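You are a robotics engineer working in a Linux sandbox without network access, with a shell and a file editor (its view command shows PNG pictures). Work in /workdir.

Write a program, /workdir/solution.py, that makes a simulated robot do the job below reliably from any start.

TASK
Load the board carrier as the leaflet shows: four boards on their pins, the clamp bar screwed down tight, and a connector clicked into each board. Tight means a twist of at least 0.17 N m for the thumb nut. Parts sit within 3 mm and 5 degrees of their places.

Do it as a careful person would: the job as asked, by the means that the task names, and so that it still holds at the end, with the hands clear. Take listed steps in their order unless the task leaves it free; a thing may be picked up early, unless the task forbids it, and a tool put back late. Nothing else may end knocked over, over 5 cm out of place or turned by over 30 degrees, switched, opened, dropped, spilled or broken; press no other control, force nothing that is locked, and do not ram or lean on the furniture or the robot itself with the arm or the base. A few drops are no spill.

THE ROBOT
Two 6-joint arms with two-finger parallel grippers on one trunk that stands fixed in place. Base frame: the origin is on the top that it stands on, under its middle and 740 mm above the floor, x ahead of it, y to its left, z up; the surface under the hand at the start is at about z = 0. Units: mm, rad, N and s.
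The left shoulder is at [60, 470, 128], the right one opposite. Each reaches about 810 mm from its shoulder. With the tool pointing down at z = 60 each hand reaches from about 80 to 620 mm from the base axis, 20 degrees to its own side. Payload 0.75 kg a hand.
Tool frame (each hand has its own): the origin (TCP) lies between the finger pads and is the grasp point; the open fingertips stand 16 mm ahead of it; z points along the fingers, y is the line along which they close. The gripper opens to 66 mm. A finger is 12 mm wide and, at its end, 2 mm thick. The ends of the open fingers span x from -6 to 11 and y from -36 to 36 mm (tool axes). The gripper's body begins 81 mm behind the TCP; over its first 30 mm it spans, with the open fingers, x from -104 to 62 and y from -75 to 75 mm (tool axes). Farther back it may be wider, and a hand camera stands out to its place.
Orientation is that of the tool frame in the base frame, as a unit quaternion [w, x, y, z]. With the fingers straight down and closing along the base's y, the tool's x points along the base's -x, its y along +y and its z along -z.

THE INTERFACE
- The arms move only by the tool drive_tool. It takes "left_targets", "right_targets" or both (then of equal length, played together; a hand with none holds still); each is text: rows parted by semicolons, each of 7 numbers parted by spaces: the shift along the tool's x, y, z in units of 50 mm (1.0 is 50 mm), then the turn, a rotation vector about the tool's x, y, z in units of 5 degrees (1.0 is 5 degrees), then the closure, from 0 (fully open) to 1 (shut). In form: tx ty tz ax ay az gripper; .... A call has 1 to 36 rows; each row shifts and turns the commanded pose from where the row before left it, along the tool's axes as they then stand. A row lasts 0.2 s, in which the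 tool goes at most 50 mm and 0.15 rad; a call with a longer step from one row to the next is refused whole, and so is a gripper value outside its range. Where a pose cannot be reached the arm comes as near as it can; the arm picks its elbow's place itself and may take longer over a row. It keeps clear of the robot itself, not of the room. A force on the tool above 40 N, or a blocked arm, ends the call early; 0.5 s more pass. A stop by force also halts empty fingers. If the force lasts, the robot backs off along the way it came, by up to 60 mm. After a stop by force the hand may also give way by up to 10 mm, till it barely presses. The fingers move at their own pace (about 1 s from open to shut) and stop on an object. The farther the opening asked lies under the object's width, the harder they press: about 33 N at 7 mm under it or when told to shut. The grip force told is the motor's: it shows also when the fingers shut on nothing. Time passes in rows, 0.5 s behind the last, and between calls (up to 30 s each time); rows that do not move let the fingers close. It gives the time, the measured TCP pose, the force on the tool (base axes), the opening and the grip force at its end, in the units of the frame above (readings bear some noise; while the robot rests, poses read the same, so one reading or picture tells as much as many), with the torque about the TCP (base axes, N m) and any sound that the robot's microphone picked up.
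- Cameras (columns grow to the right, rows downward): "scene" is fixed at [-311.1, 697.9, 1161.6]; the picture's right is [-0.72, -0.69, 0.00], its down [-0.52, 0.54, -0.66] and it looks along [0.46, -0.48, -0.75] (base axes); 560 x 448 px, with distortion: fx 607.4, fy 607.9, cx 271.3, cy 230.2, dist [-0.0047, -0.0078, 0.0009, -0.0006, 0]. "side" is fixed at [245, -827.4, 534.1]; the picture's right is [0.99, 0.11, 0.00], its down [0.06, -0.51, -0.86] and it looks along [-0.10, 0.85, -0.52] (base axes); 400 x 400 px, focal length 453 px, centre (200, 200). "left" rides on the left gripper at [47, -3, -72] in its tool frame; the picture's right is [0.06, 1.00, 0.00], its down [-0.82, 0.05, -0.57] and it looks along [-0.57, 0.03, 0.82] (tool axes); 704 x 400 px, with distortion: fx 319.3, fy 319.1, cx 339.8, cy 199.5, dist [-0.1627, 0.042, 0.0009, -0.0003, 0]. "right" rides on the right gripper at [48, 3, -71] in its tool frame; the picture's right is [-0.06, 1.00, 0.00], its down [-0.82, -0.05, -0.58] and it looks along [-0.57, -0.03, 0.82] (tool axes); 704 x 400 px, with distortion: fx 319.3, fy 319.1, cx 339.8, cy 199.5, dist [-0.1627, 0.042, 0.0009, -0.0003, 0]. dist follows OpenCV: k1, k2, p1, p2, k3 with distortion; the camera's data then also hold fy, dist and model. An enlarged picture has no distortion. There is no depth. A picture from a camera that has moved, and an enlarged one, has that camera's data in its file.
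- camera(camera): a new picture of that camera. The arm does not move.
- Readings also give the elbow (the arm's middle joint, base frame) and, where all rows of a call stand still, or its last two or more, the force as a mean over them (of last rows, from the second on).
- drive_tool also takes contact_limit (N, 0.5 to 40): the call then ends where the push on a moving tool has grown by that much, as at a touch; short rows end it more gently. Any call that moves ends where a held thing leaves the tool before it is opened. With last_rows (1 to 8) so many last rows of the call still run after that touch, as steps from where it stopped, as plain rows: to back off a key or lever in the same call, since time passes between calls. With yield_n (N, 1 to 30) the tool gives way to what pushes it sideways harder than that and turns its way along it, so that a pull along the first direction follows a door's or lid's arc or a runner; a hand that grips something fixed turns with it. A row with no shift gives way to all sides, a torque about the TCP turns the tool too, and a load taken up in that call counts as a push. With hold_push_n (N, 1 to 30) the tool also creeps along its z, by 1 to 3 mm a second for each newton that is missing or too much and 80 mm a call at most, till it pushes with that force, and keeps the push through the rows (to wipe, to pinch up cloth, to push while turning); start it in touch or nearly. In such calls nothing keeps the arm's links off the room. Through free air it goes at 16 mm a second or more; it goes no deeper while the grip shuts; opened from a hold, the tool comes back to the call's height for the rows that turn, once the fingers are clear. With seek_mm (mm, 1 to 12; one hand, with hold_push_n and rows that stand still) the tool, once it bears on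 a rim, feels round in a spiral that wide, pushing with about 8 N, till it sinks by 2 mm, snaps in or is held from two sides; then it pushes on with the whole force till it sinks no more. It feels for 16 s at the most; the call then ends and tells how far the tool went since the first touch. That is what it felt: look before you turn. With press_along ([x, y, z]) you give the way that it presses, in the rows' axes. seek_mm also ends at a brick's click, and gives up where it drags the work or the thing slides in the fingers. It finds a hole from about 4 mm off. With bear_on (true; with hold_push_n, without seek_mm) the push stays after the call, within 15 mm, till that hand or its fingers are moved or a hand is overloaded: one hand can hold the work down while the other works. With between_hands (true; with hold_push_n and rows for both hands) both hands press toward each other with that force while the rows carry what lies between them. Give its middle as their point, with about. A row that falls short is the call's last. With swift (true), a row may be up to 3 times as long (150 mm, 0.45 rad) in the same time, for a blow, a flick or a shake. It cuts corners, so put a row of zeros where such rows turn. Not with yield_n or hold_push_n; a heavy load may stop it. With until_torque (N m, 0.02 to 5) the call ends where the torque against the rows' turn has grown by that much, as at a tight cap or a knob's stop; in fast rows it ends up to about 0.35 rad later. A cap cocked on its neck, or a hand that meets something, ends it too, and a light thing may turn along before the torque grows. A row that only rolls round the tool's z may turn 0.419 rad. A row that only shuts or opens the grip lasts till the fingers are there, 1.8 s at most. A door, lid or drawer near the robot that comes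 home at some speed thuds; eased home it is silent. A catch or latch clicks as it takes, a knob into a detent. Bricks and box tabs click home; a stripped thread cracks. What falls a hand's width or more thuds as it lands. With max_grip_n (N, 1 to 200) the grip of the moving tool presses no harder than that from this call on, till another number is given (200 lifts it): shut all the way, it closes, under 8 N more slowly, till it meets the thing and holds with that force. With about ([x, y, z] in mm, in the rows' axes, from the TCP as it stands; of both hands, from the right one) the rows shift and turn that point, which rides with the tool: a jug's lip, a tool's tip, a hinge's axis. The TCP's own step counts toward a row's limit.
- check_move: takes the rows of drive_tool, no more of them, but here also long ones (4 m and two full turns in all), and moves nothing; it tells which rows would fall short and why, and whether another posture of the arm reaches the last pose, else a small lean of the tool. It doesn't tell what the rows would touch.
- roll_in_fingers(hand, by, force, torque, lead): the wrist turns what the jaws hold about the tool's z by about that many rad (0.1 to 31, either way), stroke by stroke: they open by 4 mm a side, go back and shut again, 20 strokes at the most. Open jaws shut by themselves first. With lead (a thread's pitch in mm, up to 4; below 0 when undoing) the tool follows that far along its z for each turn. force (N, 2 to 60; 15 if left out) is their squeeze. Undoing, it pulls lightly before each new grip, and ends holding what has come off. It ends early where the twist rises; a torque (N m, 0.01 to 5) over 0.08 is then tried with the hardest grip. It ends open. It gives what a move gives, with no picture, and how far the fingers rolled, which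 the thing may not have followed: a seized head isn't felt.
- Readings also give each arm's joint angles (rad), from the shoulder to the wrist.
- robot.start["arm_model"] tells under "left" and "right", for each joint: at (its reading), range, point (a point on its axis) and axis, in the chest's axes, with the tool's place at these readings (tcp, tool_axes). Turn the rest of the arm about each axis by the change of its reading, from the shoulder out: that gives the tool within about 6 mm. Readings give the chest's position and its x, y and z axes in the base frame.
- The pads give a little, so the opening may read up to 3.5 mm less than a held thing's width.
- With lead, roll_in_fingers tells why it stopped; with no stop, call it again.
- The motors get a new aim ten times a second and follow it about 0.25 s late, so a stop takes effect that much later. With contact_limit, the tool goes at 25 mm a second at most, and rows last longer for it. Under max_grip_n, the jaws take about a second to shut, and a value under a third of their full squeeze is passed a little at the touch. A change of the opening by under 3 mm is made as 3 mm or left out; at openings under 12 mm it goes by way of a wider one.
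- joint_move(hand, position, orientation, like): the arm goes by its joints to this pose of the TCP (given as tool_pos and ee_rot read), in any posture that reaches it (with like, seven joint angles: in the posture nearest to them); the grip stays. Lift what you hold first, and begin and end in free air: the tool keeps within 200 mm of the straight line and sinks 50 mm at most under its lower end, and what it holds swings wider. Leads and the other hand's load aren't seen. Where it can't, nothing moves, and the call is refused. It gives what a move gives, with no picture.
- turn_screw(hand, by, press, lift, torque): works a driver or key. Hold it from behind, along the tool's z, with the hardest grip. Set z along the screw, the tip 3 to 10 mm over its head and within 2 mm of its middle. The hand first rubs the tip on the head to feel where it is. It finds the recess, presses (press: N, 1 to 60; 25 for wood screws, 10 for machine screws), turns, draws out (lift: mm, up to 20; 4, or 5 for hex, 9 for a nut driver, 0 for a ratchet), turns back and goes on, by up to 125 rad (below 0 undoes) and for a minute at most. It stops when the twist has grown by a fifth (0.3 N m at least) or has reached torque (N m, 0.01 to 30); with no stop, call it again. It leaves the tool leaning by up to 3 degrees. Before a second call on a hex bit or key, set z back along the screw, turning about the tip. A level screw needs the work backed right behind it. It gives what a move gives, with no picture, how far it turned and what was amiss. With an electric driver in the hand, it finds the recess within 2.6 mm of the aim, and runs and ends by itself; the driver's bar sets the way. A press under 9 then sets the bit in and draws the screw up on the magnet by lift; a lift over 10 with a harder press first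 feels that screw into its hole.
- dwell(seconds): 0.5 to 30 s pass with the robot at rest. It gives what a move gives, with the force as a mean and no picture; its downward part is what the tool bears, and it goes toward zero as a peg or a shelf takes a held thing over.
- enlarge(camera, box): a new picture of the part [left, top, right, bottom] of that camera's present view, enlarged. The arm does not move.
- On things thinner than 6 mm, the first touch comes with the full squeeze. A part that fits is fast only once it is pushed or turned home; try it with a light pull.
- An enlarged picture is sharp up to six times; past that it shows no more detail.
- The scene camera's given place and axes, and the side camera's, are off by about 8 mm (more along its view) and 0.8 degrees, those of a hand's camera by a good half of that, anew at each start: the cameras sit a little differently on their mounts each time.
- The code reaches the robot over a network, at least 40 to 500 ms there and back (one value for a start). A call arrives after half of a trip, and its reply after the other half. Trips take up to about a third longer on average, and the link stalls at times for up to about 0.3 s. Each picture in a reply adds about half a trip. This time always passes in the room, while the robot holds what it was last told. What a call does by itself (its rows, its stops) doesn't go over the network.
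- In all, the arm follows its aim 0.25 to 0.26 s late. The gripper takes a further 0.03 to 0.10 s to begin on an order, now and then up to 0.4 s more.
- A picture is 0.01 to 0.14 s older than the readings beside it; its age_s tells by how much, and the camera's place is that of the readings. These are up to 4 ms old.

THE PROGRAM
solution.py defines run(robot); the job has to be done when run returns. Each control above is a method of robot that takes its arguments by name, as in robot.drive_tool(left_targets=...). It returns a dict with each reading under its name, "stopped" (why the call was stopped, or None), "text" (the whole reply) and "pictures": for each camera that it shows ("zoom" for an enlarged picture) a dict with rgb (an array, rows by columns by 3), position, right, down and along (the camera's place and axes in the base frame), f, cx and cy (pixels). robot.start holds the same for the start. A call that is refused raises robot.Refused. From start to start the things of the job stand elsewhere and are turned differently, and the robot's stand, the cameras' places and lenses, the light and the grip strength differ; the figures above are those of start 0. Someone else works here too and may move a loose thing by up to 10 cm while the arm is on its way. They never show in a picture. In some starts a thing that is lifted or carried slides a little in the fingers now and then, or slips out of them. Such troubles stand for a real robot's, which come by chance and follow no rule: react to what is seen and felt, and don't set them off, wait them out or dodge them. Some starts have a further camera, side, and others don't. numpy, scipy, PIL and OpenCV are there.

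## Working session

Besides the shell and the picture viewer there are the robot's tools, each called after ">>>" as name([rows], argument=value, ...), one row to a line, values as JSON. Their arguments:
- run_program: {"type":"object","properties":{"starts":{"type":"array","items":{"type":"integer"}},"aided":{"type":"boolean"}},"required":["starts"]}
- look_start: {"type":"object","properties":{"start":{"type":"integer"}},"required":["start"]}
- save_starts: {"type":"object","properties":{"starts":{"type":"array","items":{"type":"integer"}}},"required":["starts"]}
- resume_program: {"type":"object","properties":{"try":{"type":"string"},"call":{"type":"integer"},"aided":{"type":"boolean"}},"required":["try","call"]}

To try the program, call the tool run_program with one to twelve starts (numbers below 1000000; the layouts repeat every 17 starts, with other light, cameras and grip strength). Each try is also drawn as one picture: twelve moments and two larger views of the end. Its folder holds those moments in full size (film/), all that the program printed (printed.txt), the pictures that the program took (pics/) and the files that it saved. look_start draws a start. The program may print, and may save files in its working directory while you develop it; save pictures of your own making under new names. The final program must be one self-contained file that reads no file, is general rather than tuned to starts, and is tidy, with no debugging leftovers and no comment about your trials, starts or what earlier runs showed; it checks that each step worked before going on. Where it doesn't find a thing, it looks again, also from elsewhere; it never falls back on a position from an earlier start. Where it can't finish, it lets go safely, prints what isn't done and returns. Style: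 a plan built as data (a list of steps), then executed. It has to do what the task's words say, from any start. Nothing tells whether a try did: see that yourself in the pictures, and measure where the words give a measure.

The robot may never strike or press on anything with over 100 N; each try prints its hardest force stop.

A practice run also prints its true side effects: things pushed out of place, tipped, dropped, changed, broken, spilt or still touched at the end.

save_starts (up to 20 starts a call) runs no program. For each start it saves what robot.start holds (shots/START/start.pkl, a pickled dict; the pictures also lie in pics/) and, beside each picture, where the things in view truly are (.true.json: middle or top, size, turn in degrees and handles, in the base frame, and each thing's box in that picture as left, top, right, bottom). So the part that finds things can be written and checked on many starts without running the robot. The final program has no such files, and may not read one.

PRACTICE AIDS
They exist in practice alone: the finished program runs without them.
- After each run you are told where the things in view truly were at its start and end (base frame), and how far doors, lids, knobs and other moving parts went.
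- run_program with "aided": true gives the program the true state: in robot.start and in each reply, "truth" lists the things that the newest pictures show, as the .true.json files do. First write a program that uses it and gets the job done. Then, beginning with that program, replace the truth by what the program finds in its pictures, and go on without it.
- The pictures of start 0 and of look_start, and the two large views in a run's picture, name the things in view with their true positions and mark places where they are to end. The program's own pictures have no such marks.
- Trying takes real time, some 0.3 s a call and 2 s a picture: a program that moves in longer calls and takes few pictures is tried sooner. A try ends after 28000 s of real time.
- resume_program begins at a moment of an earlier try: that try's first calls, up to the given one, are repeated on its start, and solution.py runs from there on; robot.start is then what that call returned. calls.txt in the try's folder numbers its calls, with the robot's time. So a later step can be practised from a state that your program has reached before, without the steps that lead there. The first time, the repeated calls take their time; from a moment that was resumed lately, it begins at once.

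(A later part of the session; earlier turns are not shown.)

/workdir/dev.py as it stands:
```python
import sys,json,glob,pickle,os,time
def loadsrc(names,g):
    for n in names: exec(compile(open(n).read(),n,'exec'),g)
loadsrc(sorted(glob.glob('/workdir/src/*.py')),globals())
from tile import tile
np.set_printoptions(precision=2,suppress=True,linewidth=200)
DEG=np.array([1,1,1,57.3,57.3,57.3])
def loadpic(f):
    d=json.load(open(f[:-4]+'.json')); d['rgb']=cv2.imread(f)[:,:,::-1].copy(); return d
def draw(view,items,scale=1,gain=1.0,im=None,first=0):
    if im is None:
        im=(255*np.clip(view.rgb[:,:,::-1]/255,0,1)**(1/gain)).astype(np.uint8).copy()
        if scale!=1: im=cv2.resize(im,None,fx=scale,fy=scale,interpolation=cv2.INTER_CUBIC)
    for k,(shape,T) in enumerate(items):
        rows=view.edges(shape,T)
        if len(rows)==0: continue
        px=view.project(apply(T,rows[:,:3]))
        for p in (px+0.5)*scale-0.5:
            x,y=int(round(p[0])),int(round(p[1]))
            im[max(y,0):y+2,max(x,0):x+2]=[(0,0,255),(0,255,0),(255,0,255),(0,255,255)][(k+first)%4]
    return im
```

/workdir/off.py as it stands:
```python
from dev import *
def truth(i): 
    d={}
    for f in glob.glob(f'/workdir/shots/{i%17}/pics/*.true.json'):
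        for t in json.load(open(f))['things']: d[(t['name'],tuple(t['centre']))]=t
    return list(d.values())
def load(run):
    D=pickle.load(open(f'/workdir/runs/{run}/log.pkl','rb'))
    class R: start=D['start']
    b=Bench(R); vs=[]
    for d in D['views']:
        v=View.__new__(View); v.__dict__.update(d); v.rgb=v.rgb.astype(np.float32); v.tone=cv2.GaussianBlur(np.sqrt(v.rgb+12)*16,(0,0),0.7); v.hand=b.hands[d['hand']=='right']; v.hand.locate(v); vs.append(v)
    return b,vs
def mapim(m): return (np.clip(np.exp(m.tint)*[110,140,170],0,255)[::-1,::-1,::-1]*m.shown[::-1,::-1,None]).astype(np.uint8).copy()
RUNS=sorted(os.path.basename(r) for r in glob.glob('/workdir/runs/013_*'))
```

View /workdir/v/a.png

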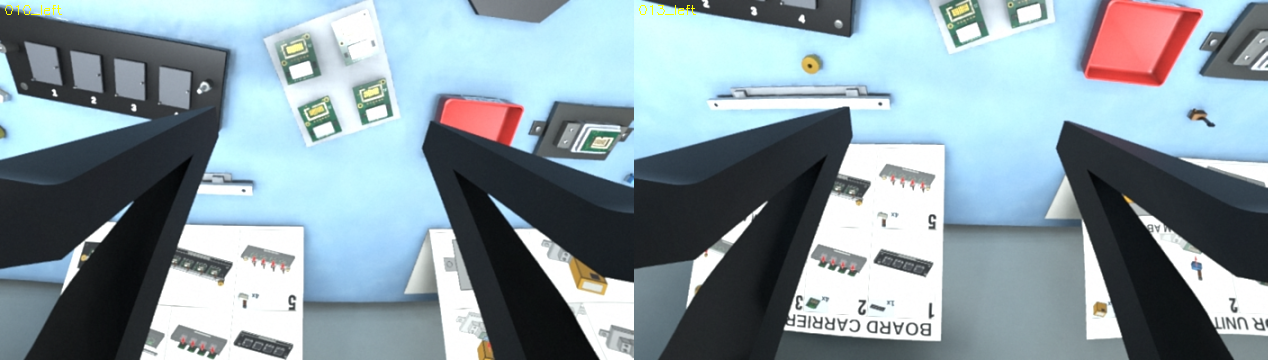

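```bash
cd /workdir && ls && wc -l src/*.py dev.py off.py && cat src/a_base.py src/b_shape.py
```

```text
__pycache__
dev.py
g_board.pkl
g_car.pkl
g_car0.pkl
geo_poses.pkl
gfit.py
off.py
old
pics
plot.py
runs
shots
solution.py
src
start0
tile.py
v
xarm.py
   89 src/a_base.py
  114 src/b_shape.py
  178 src/c_view.py
  134 src/d_parts.py
   55 src/e_kin.py
  168 src/f_hand.py
  115 src/g_bench.py
   55 src/h_find.py
   21 dev.py
   15 off.py
  944 total
import itertools

import cv2
import numpy as np
from scipy.spatial import ConvexHull
from scipy.spatial.transform import Rotation

UP = np.array([0, 0, 1.0])
DOWNWARD = np.diag([-1.0, 1, -1])


class Setback(Exception):
    """A step did not come out as it should."""


# ---------------------------------------------------------------- poses (4 x 4, mm)

def pose(xyz=(0, 0, 0), yaw=0.0, turn=None):
    """A pose from a place and either a yaw in degrees or a rotation matrix."""
    T = np.eye(4)
    T[:3, :3] = spin([0, 0, np.radians(yaw)]) if turn is None else turn
    T[:3, 3] = xyz
    return T


def spin(vector):
    return cv2.Rodrigues(np.asarray(vector, float))[0]


def spin_vector(R):
    return Rotation.from_matrix(R).as_rotvec()


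def inverse(T):
    return pose(-T[:3, :3].T @ T[:3, 3], turn=T[:3, :3].T)


def apply(T, points):
    return np.asarray(points, float) @ T[:3, :3].T + T[:3, 3]


def twist(step):
    """The pose of a small step: three shifts and a rotation vector."""
    return pose(step[:3], turn=spin(step[3:]))


def untwist(T):
    return np.r_[T[:3, 3], spin_vector(T[:3, :3])]


def yaw_of(T):
    return np.degrees(np.arctan2(T[1, 0], T[0, 0]))


def tilt_of(T):
    return np.degrees(np.arccos(np.clip(T[2, 2], -1, 1)))


def wrap(degrees):
    return (degrees + 180) % 360 - 180


def norm(v, axis=None):
    return np.linalg.norm(v, axis=axis)


def spread(shift, turn):
    """Standard deviations of a pose, from mm and degrees."""
    return np.r_[np.broadcast_to(shift, 3), np.radians(np.broadcast_to(turn, 3))]



def raised(T, mm):
    return pose(mm * UP) @ T


def turned(T, yaw):
    """The pose turned about the vertical through its own origin."""
    return pose(T[:3, 3], turn=spin(np.radians(yaw) * UP) @ T[:3, :3])


def apart(A, B):
    """The shift and the turn, in base axes, that lead from one pose to another."""
    return np.r_[B[:3, 3] - A[:3, 3], spin_vector(B[:3, :3] @ A[:3, :3].T)]


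def nudged(T, step):
    """The pose shifted and turned about its own origin, in base axes."""
    return pose(T[:3, 3] + step[:3], turn=spin(step[3:]) @ T[:3, :3])


# ---------------------------------------------------------------- shapes

def block(x, y, z, bevel=0.0):
    """Corners of a box with the given spans and bevelled edges."""
    return np.array([[x[i] + bevel * (1 - 2 * i) * (axis != 0), y[j] + bevel * (1 - 2 * j) * (axis != 1),
                      z[k] + bevel * (1 - 2 * k) * (axis != 2)]
                     for i in (0, 1) for j in (0, 1) for k in (0, 1) for axis in range(3 if bevel else 1)], float)


def ring(x, y, z, radius, sides=24):
    a = np.arange(sides) * 2 * np.pi / sides
    return np.c_[x + radius * np.cos(a), y + radius * np.sin(a), np.full(sides, float(z))]


def rod(x, y, *levels, sides=24):
    """Corners of an upright round solid from (height, radius) pairs."""
    return np.vstack([ring(x, y, z, radius, sides) for z, radius in levels])


def edge_rows(a, b, n1, n2, step):
    """Points along an edge, each with the edge's direction, its two faces' normals and its length."""
    length = norm(b - a)
    count = max(1, int(round(length / step)))
    points = a + (np.arange(count)[:, None] + 0.5) / count * (b - a)
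    return np.c_[points, np.tile(np.r_[(b - a) / length, n1, n2, length / count], (count, 1))]


class Shape:
    """Convex solids and flat marks, as points along their edges and as things that hide or block."""

    def __init__(self, solids=(), marks=(), step=2.0):
        self.solids, self.planes, rows = list(solids), [], [np.zeros((0, 13))]
        for corners in solids:
            hull = ConvexHull(corners)
            self.planes.append(np.unique(hull.equations.round(4), axis=0))
            for i, face in enumerate(hull.simplices):
                for k, j in enumerate(hull.neighbors[i]):
                    n1, n2 = hull.equations[i, :3], hull.equations[j, :3]
                    if j > i and n1 @ n2 < 0.9999:
                        rows.append(edge_rows(*corners[np.delete(face, k)], n1, n2, step))
        for loop in marks:
            rows += [edge_rows(a, b, UP, UP, step) for a, b in zip(loop, np.roll(loop, -1, axis=0))]
        self.rows = np.vstack(rows)

    @property
    def corners(self):
        return np.vstack(self.solids)

    def moved(self, T):
        shape, R = Shape(), T[:3, :3]
        shape.solids = [apply(T, s) for s in self.solids]
        shape.planes = [np.c_[p[:, :3] @ R.T, p[:, 3] - p[:, :3] @ R.T @ T[:3, 3]] for p in self.planes]
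        shape.rows = np.c_[apply(T, self.rows[:, :3]),
                           (self.rows[:, 3:12].reshape(-1, 3) @ R.T).reshape(-1, 9), self.rows[:, 12]]
        return shape

    def __add__(self, other):
        shape = Shape()
        shape.solids, shape.planes = self.solids + other.solids, self.planes + other.planes
        shape.rows = np.vstack([self.rows, other.rows])
        return shape

    def hides(self, eye, points, grow=-0.1):
        """Which of the points lie behind or inside a solid, as seen from the eye."""
        hidden = np.zeros(len(points), bool)
        rays = points - eye
        unit = rays / norm(rays, 1)[:, None]
        for corners, planes in zip(self.solids, self.planes):
            middle = corners.mean(0) - eye
            radius = norm(corners - eye - middle, 1).max() + abs(grow)
            near = np.flatnonzero(middle @ middle - (unit @ middle) ** 2 < radius ** 2)
            rate = rays[near] @ planes[:, :3].T
            rate[np.abs(rate) < 1e-9] = 1e-9
            at = (grow - planes[:, 3] - planes[:, :3] @ eye) / rate
            enter = np.where(rate < 0, at, 0).max(1, initial=0)
            hidden[near] |= enter < np.where(rate > 0, at, 1).min(1, initial=1)
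        return hidden

    def edges(self, eye):
        """The edge points that show from the eye, as rows of point, direction and length."""
        rows = self.rows
        rays = eye - rows[:, :3]
        faces = [(rays * rows[:, k:k + 3]).sum(1) > 0 for k in (6, 9)]
        bend = (rows[:, 6:9] * rows[:, 9:12]).sum(1)
        rounded = (bend > 0.9) & (bend < 0.9999)
        rows = rows[np.where(rounded, faces[0] ^ faces[1], faces[0] | faces[1])]
        return rows[~self.hides(eye, rows[:, :3])][:, [0, 1, 2, 3, 4, 5, 12]]


class Bulk:
    """A shape made ready for quick questions about room."""

    def __init__(self, shape):
        self.planes = shape.planes
        self.points = np.vstack([shape.rows[:, :3], shape.corners])
        self.low, self.high = (np.array([pick(s, 0) for s in shape.solids]) for pick in (np.min, np.max))

    def distance(self, points, most):
        """How near the points come to the solids, up to the given distance."""
        points = points[np.all((points > self.low.min(0) - most) & (points < self.high.max(0) + most), 1)]
        if len(points):
            near = np.all((self.low < points.max(0) + most) & (self.high > points.min(0) - most), 1)
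            for k in np.flatnonzero(near):
                box = np.maximum(self.low[k] - points, points - self.high[k]).max(1)
                close = box < most
                faces = (points[close] @ self.planes[k][:, :3].T + self.planes[k][:, 3]).max(1)
                most = np.maximum(faces, box[close]).min(initial=most)
        return most

    def gap(self, other, T, most):
        """The gap to another bulk at the pose T, up to the given width."""
        return other.distance(apply(inverse(T), self.points), self.distance(apply(T, other.points), most))
```

```bash
cd /workdir && cat src/c_view.py src/d_parts.py src/e_kin.py
```

```text
# ---------------------------------------------------------------- pictures

class View:
    """One picture with its lens, its camera's pose and the solids that may hide things in it."""

    def __init__(self, picture):
        self.rgb = picture["rgb"].astype(np.float32)
        self.size = np.array(self.rgb.shape[1::-1])
        self.focal = np.array([picture["f"], picture.get("fy", picture["f"])])
        self.centre = np.array([picture["cx"], picture["cy"]]) - 0.5
        self.dist = np.array(picture.get("dist", np.zeros(5)), float)
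        axes = np.array([picture["right"], picture["down"], picture["along"]]).T
        self.told = pose(picture["position"], turn=Rotation.from_matrix(axes).as_matrix())
        self.tone = cv2.GaussianBlur(np.sqrt(self.rgb + 12) * 16, (0, 0), 0.7)
        self.camera, self.screen, self.maps = self.told, Shape(), {}

    @property
    def eye(self):
        return self.camera[:3, 3]

    def depth(self, points):
        return (points - self.eye) @ self.camera[:3, 2]

    def project(self, points):
        local = (points - self.eye) @ self.camera[:3, :3]
        depth = np.maximum(local[..., 2], 1e-3)
        x, y = np.clip(local[..., 0] / depth, -3, 3), np.clip(local[..., 1] / depth, -3, 3)
        k1, k2, p1, p2 = self.dist[:4]
        r = x * x + y * y
        s = 1 + k1 * r + k2 * r * r
        bent = np.stack([x * s + 2 * p1 * x * y + p2 * (r + 2 * x * x),
                         y * s + p1 * (r + 2 * y * y) + 2 * p2 * x * y], -1)
        return bent * self.focal + self.centre

    def inside(self, pixels, margin=2):
        return np.all((pixels > margin) & (pixels < self.size - 1 - margin), axis=-1)

    def shows(self, points, grow=0.0):
        shown = self.inside(self.project(points), 3) & (self.depth(points) > 20)
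        shown[shown] = ~self.screen.hides(self.eye, points[shown], grow)
        return shown

    def sample(self, image, pixels):
        return cv2.remap(image, pixels.astype(np.float32), None, cv2.INTER_LINEAR, borderMode=cv2.BORDER_REPLICATE)

    def edges(self, shape, T):
        """The shape's edge points that show in this picture, in the shape's frame."""
        rows = shape.edges(apply(inverse(T), self.eye))
        return rows[self.shows(apply(T, rows[:, :3]))]

    def across(self, rows, T):
        """Pixels of edge points, their unit normals, and the pixels per mm along the edge."""
        pixels = self.project(apply(T, rows[:, :3]))
        along = (self.project(apply(T, rows[:, :3] + 0.1 * rows[:, 3:6])) - pixels) * 10
        scale = np.maximum(norm(along, 1), 1e-6)
        return pixels, along[:, ::-1] * [-1, 1] / scale[:, None], scale

    def steps(self, pixels, normals, reach):
        """Strength of the picture's steps at whole-pixel offsets along the normals."""
        offsets = np.arange(-reach - 2, reach + 3)
        line = pixels[:, None] + normals[:, None] * offsets[:, None]
        side = (normals[:, ::-1] * [1.5, -1.5])[:, None]
        tone = sum(self.sample(self.tone, line + k * side) for k in (-1, 0, 1)) / 3
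        return norm(tone[:, 2:] - tone[:, :-2], 2) / np.sqrt(3)

    def match(self, pixels, normals, reach):
        """For each edge point, the offset in pixels to the step that suits it best, and its strength."""
        power = self.steps(pixels, normals, reach)
        before, mid, after = power[:, :-2], power[:, 1:-1], power[:, 2:]
        peak = (mid > before) & (mid >= after)
        offsets = np.arange(-reach, reach + 1) + np.where(
            peak, 0.5 * (before - after) / np.minimum(before - 2 * mid + after, -1e-6), 0)
        merit = peak * mid / (mid + 25) * np.exp(-0.5 * (offsets / (0.6 * reach)) ** 2)
        pick = np.arange(len(pixels)), merit.argmax(1)
        return offsets[pick], (mid * peak)[pick]

    def edge_maps(self, shrink):
        """How sure an edge lies near each pixel of the shrunk picture, for eight directions of its normal."""
        if shrink not in self.maps:
            tone = cv2.resize(self.tone, None, fx=1 / shrink, fy=1 / shrink, interpolation=cv2.INTER_AREA)
            tone = cv2.GaussianBlur(tone, (0, 0), 0.7)
            gx, gy = (cv2.Sobel(tone, -1, *d, ksize=3) / 4 for d in ((1, 0), (0, 1)))
            xx, xy, yy = (gx * gx).mean(2), (gx * gy).mean(2), (gy * gy).mean(2)
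            maps = []
            for angle in np.arange(8) * np.pi / 8:
                c, s = np.cos(angle), np.sin(angle)
                power = c * c * xx + 2 * c * s * xy + s * s * yy
                sure = ((power / (xx + yy + 1e-3)) ** 3 * power / (power + 64)).astype(np.float32)
                sure = cv2.GaussianBlur(cv2.dilate(sure, np.ones((3, 3), np.uint8)), (0, 0), 1)
                maps.append(sure - 0.5 * cv2.blur(sure, (19, 19)))
            self.maps[shrink] = maps
        return self.maps[shrink]

    def search(self, shape, guesses, reach_mm, grain_mm, keep, normal=None):
        """The poses that suit the picture best, from the guesses slid across the normal or the line of sight."""
        best, shown = [], None
        for T in guesses:
            if shown is None or norm(apart(shown, T)[3:]) > 0.25:
                rows, shown = self.edges(shape, T), T
                rows = rows[::1 + len(rows) // 300]
            pixels, normals, scale = self.across(rows, T)
            ok = self.inside(pixels)
            if ok.sum() < 12:
                continue
            centre = apply(T, rows[ok, :3].mean(0))
            if not best:
                per_mm = self.focal[0] / self.depth(centre)
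                shrink = max(1, round(grain_mm * per_mm))
                reach = int(np.clip(reach_mm * per_mm / shrink, 2, 90))
                maps = [cv2.copyMakeBorder(m, *[reach + 1] * 4, cv2.BORDER_CONSTANT) for m in self.edge_maps(shrink)]
            bins = np.round(np.arctan2(normals[:, 1], normals[:, 0]) * 8 / np.pi).astype(int) % 8
            weights = (rows[:, 6] * scale)[ok]
            score = np.zeros((2 * reach + 1, 2 * reach + 1), np.float32)
            for (x, y), b, w in zip(((pixels[ok] + 0.5) / shrink).astype(int) + 1, bins[ok], weights / weights.sum()):
                score += np.float32(w) * maps[b][y:y + 2 * reach + 1, x:x + 2 * reach + 1]
            slope = (self.project(centre + np.eye(3)) - self.project(centre)).T / shrink
            slope = np.vstack([slope, centre - self.eye if normal is None else normal])
            for _ in range(2):
                y, x = np.unravel_index(score.argmax(), score.shape)
                best.append((score[y, x], pose(np.linalg.solve(slope, [x - reach, y - reach, 0])) @ T))
                score[max(y - 3, 0):y + 4, max(x - 3, 0):x + 4] = -1
        best.sort(key=lambda item: -item[0])
        return [T for _, T in best[:keep]]


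class Fit:
    """A shape's pose, what the edges alone tell of it, and the share and length of edges found and looked for."""

    def __init__(self, T, information=np.zeros((6, 6)), found=0.0, length=0.0):
        self.T, self.information, self.found, self.length = T, information, found, length


def fit_edges(views, shape, guess, doubt, reach_mm=(2, 1.2, 0.7, 0.5), start=None):
    """Pull a shape's edges onto the steps in pictures; doubt is the guess's spread in the shape's own axes."""
    T, prior = guess if start is None else start, np.diag(doubt ** -2.0)
    for stage, mm in enumerate(reach_mm):
        if stage in (0, len(reach_mm) - 2):
            shown = [(view, view.edges(shape, T)) for view in views]
        parts = []
        for view, rows in shown:
            if len(rows) < 12:
                continue
            points = apply(T, rows[:, :3])
            per_mm = view.focal[0] / np.median(view.depth(points))
            reach = int(np.clip(round(mm * per_mm), 2, 30))
            pixels, normals, scale = view.across(rows, T)
            offsets, power = view.match(pixels, normals, reach)
            slope = np.stack([((view.project(points + 0.1 * T[:3, k]) - pixels) * normals).sum(1) * 10
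                              for k in range(3)], 1)
            seen = rows[:, 6] * np.minimum(1, scale / per_mm)
            sigma = np.hypot(0.35, 0.06 * per_mm)
            parts.append(np.c_[slope, np.cross(rows[:, :3], slope), offsets, power ** 2 / (power ** 2 + 36),
                               seen, np.full(len(rows), sigma), np.full(len(rows), max(0.3 * reach, 1.5 * sigma))])
        if not parts:
            return Fit(T)
        data = np.vstack(parts)
        J, (offsets, strength, seen, sigma, width) = data[:, :6], data[:, 6:].T
        off, step = untwist(inverse(guess) @ T), np.zeros(6)
        for _ in range(5):
            agree = strength / (1 + ((offsets - J @ step) / width) ** 2) ** 2
            weight = agree * seen / 6 / np.maximum(sigma, width / 1.5) ** 2
            information = J.T @ (J * weight[:, None])
            step = np.linalg.solve(information + prior, J.T @ (weight * offsets) - prior @ off)
        T = T @ twist(step)
    found = (strength * seen * (np.abs(offsets - J @ step) < 2.2 * sigma)).sum() / seen.sum()
    return Fit(T, information, found, seen.sum())


def best_fit(view, shape, guesses, doubt, reach_mm, grain_mm=0.7, keep=4, normal=None):
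    """Search round the guesses, fit the likeliest poses and give the best one."""
    fits = [Fit(guesses[0])]
    for start in view.search(shape, guesses, reach_mm, grain_mm, keep, normal):
        guess = min(guesses, key=lambda T: norm(apart(T, start)[3:]) + 1e-4 * norm(apart(T, start)[:3]))
        reaches = [mm for mm in (4 * grain_mm, 2.5 * grain_mm, 1.5 * grain_mm) if mm > 0.8] + [0.7, 0.5]
        fits.append(fit_edges([view], shape, guess, doubt, reaches, start))
    return max(fits, key=lambda fit: fit.found)


# ---------------------------------------------------------------- the gripper and the parts

FULL_OPENING = 66.0
PAD_TOP, BAR_LEVEL = 32.1, 42.9
PADS = (-90, -30, 30, 90)
PINS = ((-18, -23), (18, -1))
STUDS = ((-132, 12), (132, 12))
SOCKET = (0, -14, 1.6)


def finger_corners(opening, side, grow=0.0):
    corners = np.array([[8.1, 0, 14.5], [-1.8, 0, 14.6], [8.1, 1.7, 14.5], [-1.8, 1.7, 14.6],
                        [20.1, 4.8, -40.8], [17.9, 24.9, -36.2], [-23.9, 6.3, -44.6], [-23.9, 26, -44.6]])
    corners += grow * np.sign(corners - [3, 1, 0])
    return (corners + [0, opening / 2, 0]) * [1, side, 1]


def knuckle_corners(opening, side):
    return (block((-25, 31), (4, 30), (-81, -42)) + [0, opening / 2, 0]) * [1, side, 1]


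def finger_outline(opening):
    """The edges of the fingers that stand out against the bench in the hand's own camera."""
    shape, facing = Shape(), np.array([0.6, 0, -0.8])
    for side in (-1, 1):
        c = finger_corners(opening, side)
        shape.rows = np.vstack([shape.rows] + [edge_rows(c[a], c[b], facing, facing, 1.0)
                                               for a, b in ((2, 5), (0, 1), (0, 2), (1, 6))])
    return shape


def finger_screen(opening):
    """What the fingers hide from the hand's own camera."""
    return Shape([solid for side in (-1, 1)
                  for solid in (finger_corners(opening, side, 0.6), knuckle_corners(opening, side))], step=100)


def gripper_bulk(opening):
    """The room that a gripper takes, with its camera and wrist."""
    tips = [(block((-6, 9), (0, 2), (15, 16)) + [0, opening / 2, 0]) * [1, side, 1] for side in (-1, 1)]
    fingers = [np.vstack([finger_corners(opening, side), tip]) for side, tip in zip((-1, 1), tips)]
    body = [block((-104, 62), (-75, 75), (-115, -81)), block((-115, 70), (-60, 60), (-215, -115)),
            block((25, 70), (-24, 24), (-90, -60))] + [knuckle_corners(opening, side) for side in (-1, 1)]
    return Shape(fingers, step=4) + Shape(body, step=10)


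def robot_bulk():
    """The trunk and the feet of the arms."""
    pole = np.vstack([ring(0, 0, 60, 42, 8), ring(-150, 0, 500, 42, 8)])
    feet = [rod(60, y, (0, r), (z, r), sides=8) for y in (-470, 470) for z, r in ((25, 120), (170, 75))]
    return Shape([rod(0, 0, (0, 60), (45, 60), sides=12), pole] + feet, step=12)


def leaflet_bulk(half_width):
    """A standing leaflet, with room to spare; the middle of its front foot is the origin, x points back."""
    section = ((-8, 0), (205, 0), (92, 278), (110, 278))
    return Shape([np.array([[x, y, z] for x, z in section for y in (-half_width, half_width)], float)], step=12)


class Kind:
    """What is known of a kind of part: its edges, the room it takes and how it may be held.

    A grip is the point between the pads, the axis along which they close, the width there and
    how far ahead of the TCP that point lies. The part looks the same after each of its turns.
    """

    def __init__(self, name, shape, bulk, grips=(), turns=(0,), level=0.0, entry=0.0):
        self.name, self.shape, self.bulk = name, shape, Shape(bulk, step=4)
        self.grips, self.turns, self.level, self.entry = grips, turns, level, entry


def make_carrier():
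    plate = [block((-150, 150), (-55, 55), (2, 8), 0.9), block((-150, 150), (-55, 55), (8, 24), 1.4)]
    pads = [block((x - 20.55, x + 20.55), (-25.55, 23.55), (23.2, PAD_TOP), 0.8) for x in PADS]
    pins = [rod(x + a, b, (PAD_TOP, 1.5), (34.9, 1.5), (37.1, 0.7), sides=16) for x in PADS for a, b in PINS]
    spacers = [rod(x, y, (24, 6), (BAR_LEVEL - 0.8, 6), (BAR_LEVEL, 5.2)) for x, y in STUDS]
    studs = [rod(x, y, (BAR_LEVEL, 3.05), (61.5, 3.05), (63, 2)) for x, y in STUDS]
    shape = Shape(plate + pads + pins + spacers + studs, [ring(x, -40, 24, 5) for x in (-135, 135)], 1.5)
    bulk = [block((-150, 150), (-55, 55), (0, 24))]
    bulk += [block((x - 20.5, x + 20.5), (-25.5, 23.5), (24, PAD_TOP)) for x in PADS]
    bulk += [rod(x, y, (24, r), (z, r), sides=8) for x, y in STUDS for z, r in ((BAR_LEVEL, 6), (63, 3.2))]
    return Kind("carrier", shape, bulk)


def make_board():
    plate, can = block((-22, 22), (-27, 27), (0, 1.65)), block((-13, 13), (4, 20), (1, 10.65), 0.6)
    walls = [block(x, y, (1.65, 5.6)) for x, y in (
        ((-14.4, -12.3), (-22.4, -5.6)), ((12.3, 14.4), (-22.4, -5.6)), ((-14.4, 14.4), (-7.7, -5.6)),
        ((-14.4, 3), (-22.4, -20.3)), ((7.2, 14.4), (-22.4, -20.3)))]
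    chips = [block((-19.6, -13.6), (8, 16), (1.65, 2.35)), block((15.5, 19.5), (11, 17), (1.65, 2.3))]
    holes = [ring(x, y, 1.65, r) for x, y in PINS for r in (1.9, 2.95)]
    bulk = [plate, block((-13, 13), (4, 20), (0, 10.7)), block((-14.4, 14.4), (-22.4, -5.6), (0, 5.6))]
    grips = [((0, -8, 0.8), 0, 44, 10.5), ((0, 0, 0.8), 1, 54, 10.5)]
    return Kind("board", Shape([plate, can] + walls + chips, holes, 1.0), bulk, grips, level=12, entry=5)


def make_bar():
    body = block((-145, 145), (-8, 8), (0, 10))
    shape = Shape([body], [ring(x, 0, 10, 3.4) for x, _ in STUDS], 1.5)
    return Kind("bar", shape, [body], [((0, 0, 5), 1, 16, 8)], (0, 180), level=12, entry=63 - BAR_LEVEL)


def make_nut():
    shape = Shape([rod(0, 0, (0, 7), (4, 7)), rod(0, 0, (4, 12), (14, 12), sides=48)], [ring(0, 0, 14, 3)], 1.0)
    bulk = [rod(0, 0, (0, 12), (14, 12), sides=12)]
    return Kind("nut", shape, bulk, [((0, 0, 9), 1, 24, 9.5)], range(0, 360, 20), entry=10.1)


def make_connector():
    body, key = block((-12, 12), (-6, 6), (0, 13.5), 0.6), block((3.6, 6.7), (-8.2, -6), (0, 5))
    flex, head = block((-10.7, -0.7), (-0.2, 0.2), (13.5, 31.5)), block((-10.7, -0.7), (-2, 2), (31.5, 38))
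    bulk = [block((-12, 12), (-8.2, 6), (0, 13.5)), block((-11, 0), (-2.5, 2.5), (13.5, 38))]
    grips = [((0, 0, 10), 1, 12, 11.5), ((0, 0, 10), 0, 24, 11.5)]
    return Kind("connector", Shape([body, key, flex, head], step=0.7), bulk, grips, entry=4)


CARRIER, BOARD, BAR, NUT, CONNECTOR = make_carrier(), make_board(), make_bar(), make_nut(), make_connector()


class Thing:
    """A part and where it is: on the bench, or at a pose of its own on the carrier or in a hand."""

    def __init__(self, kind, T):
        self.kind = kind
        self.put(T)

    def put(self, T, parent=None):
        self.parent, self.local = parent, T if parent is None else inverse(parent.T) @ T

    @property
    def T(self):
        return self.local if self.parent is None else self.parent.T @ self.local

# ---------------------------------------------------------------- kinematics

class Linkage:
    """An arm's six joints, rebuilt at zero angles from the robot's own description."""

    def __init__(self, start, hand):
        model = start["arm_model"][hand]
        used = [j for j, axis in enumerate(model["axis"]) if norm(axis) > 0.5]
        self.used, self.limits = used, np.array(model["range"])[used]
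        points, axes, at = (np.array(model[key], float)[used] for key in ("point", "axis", "at"))
        self.sense = np.sign(axes[0, 2])
        self.base = points[1] + [0, 0, start["chest position"][2]]
        upper = spin(-axes[1] * at[1]) @ (points[2] - points[1])
        outward = spin([0, 0, self.sense * at[0]])[:, 0]
        self.upper = np.array([upper @ outward, 0, upper[2]])
        self.fore = norm(points[4] - points[2])
        self.tool = norm(np.array(model["tcp"]) - points[4])
        self.crook = np.arctan2(self.upper[0], self.upper[2])

    def frames(self, q):
        """Places and axes of the joints, and the tool's pose."""
        R, at, points, axes = np.eye(3), self.base, [], []
        roll, pitch = np.array([0, 0, self.sense]), np.array([0, 1.0, 0])
        links = (None, self.upper, [0, 0, self.fore], None, None, [0, 0, self.tool])
        for angle, axis, link in zip(q, (roll, pitch, pitch, roll, pitch, roll), links):
            points.append(at)
            axes.append(R @ axis)
            R = R @ spin(axis * angle)
            at = at if link is None else at + R @ link
        return np.array(points), np.array(axes), pose(at, turn=R)

    def forward(self, q):
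        return self.frames(q)[2]

    def jacobian(self, q, point=None):
        points, axes, T = self.frames(q)
        return np.vstack([np.cross(axes, (T[:3, 3] if point is None else point) - points).T, axes.T])

    def solve(self, T):
        """The elbow-up angles for a tool pose, or None where it is beyond reach."""
        wrist = T[:3, 3] - self.tool * T[:3, 2] - self.base
        upper, span = norm(self.upper), norm(wrist)
        fold = (span ** 2 - upper ** 2 - self.fore ** 2) / (2 * upper * self.fore)
        if abs(fold) > 1:
            return None
        fold = np.arccos(fold)
        heading = np.arctan2(wrist[1], wrist[0])
        lean = np.arctan2(norm(wrist[:2]), wrist[2]) - np.arctan2(self.fore * np.sin(fold),
                                                                  upper + self.fore * np.cos(fold))
        W = (spin([0, 0, heading]) @ spin([0, lean + fold, 0])).T @ T[:3, :3]
        return np.array([self.sense * heading, lean - self.crook, fold + self.crook,
                         self.sense * np.arctan2(W[1, 2], W[0, 2]), np.arccos(np.clip(W[2, 2], -1, 1)),
                         self.sense * np.arctan2(W[2, 1], -W[2, 0])])
```

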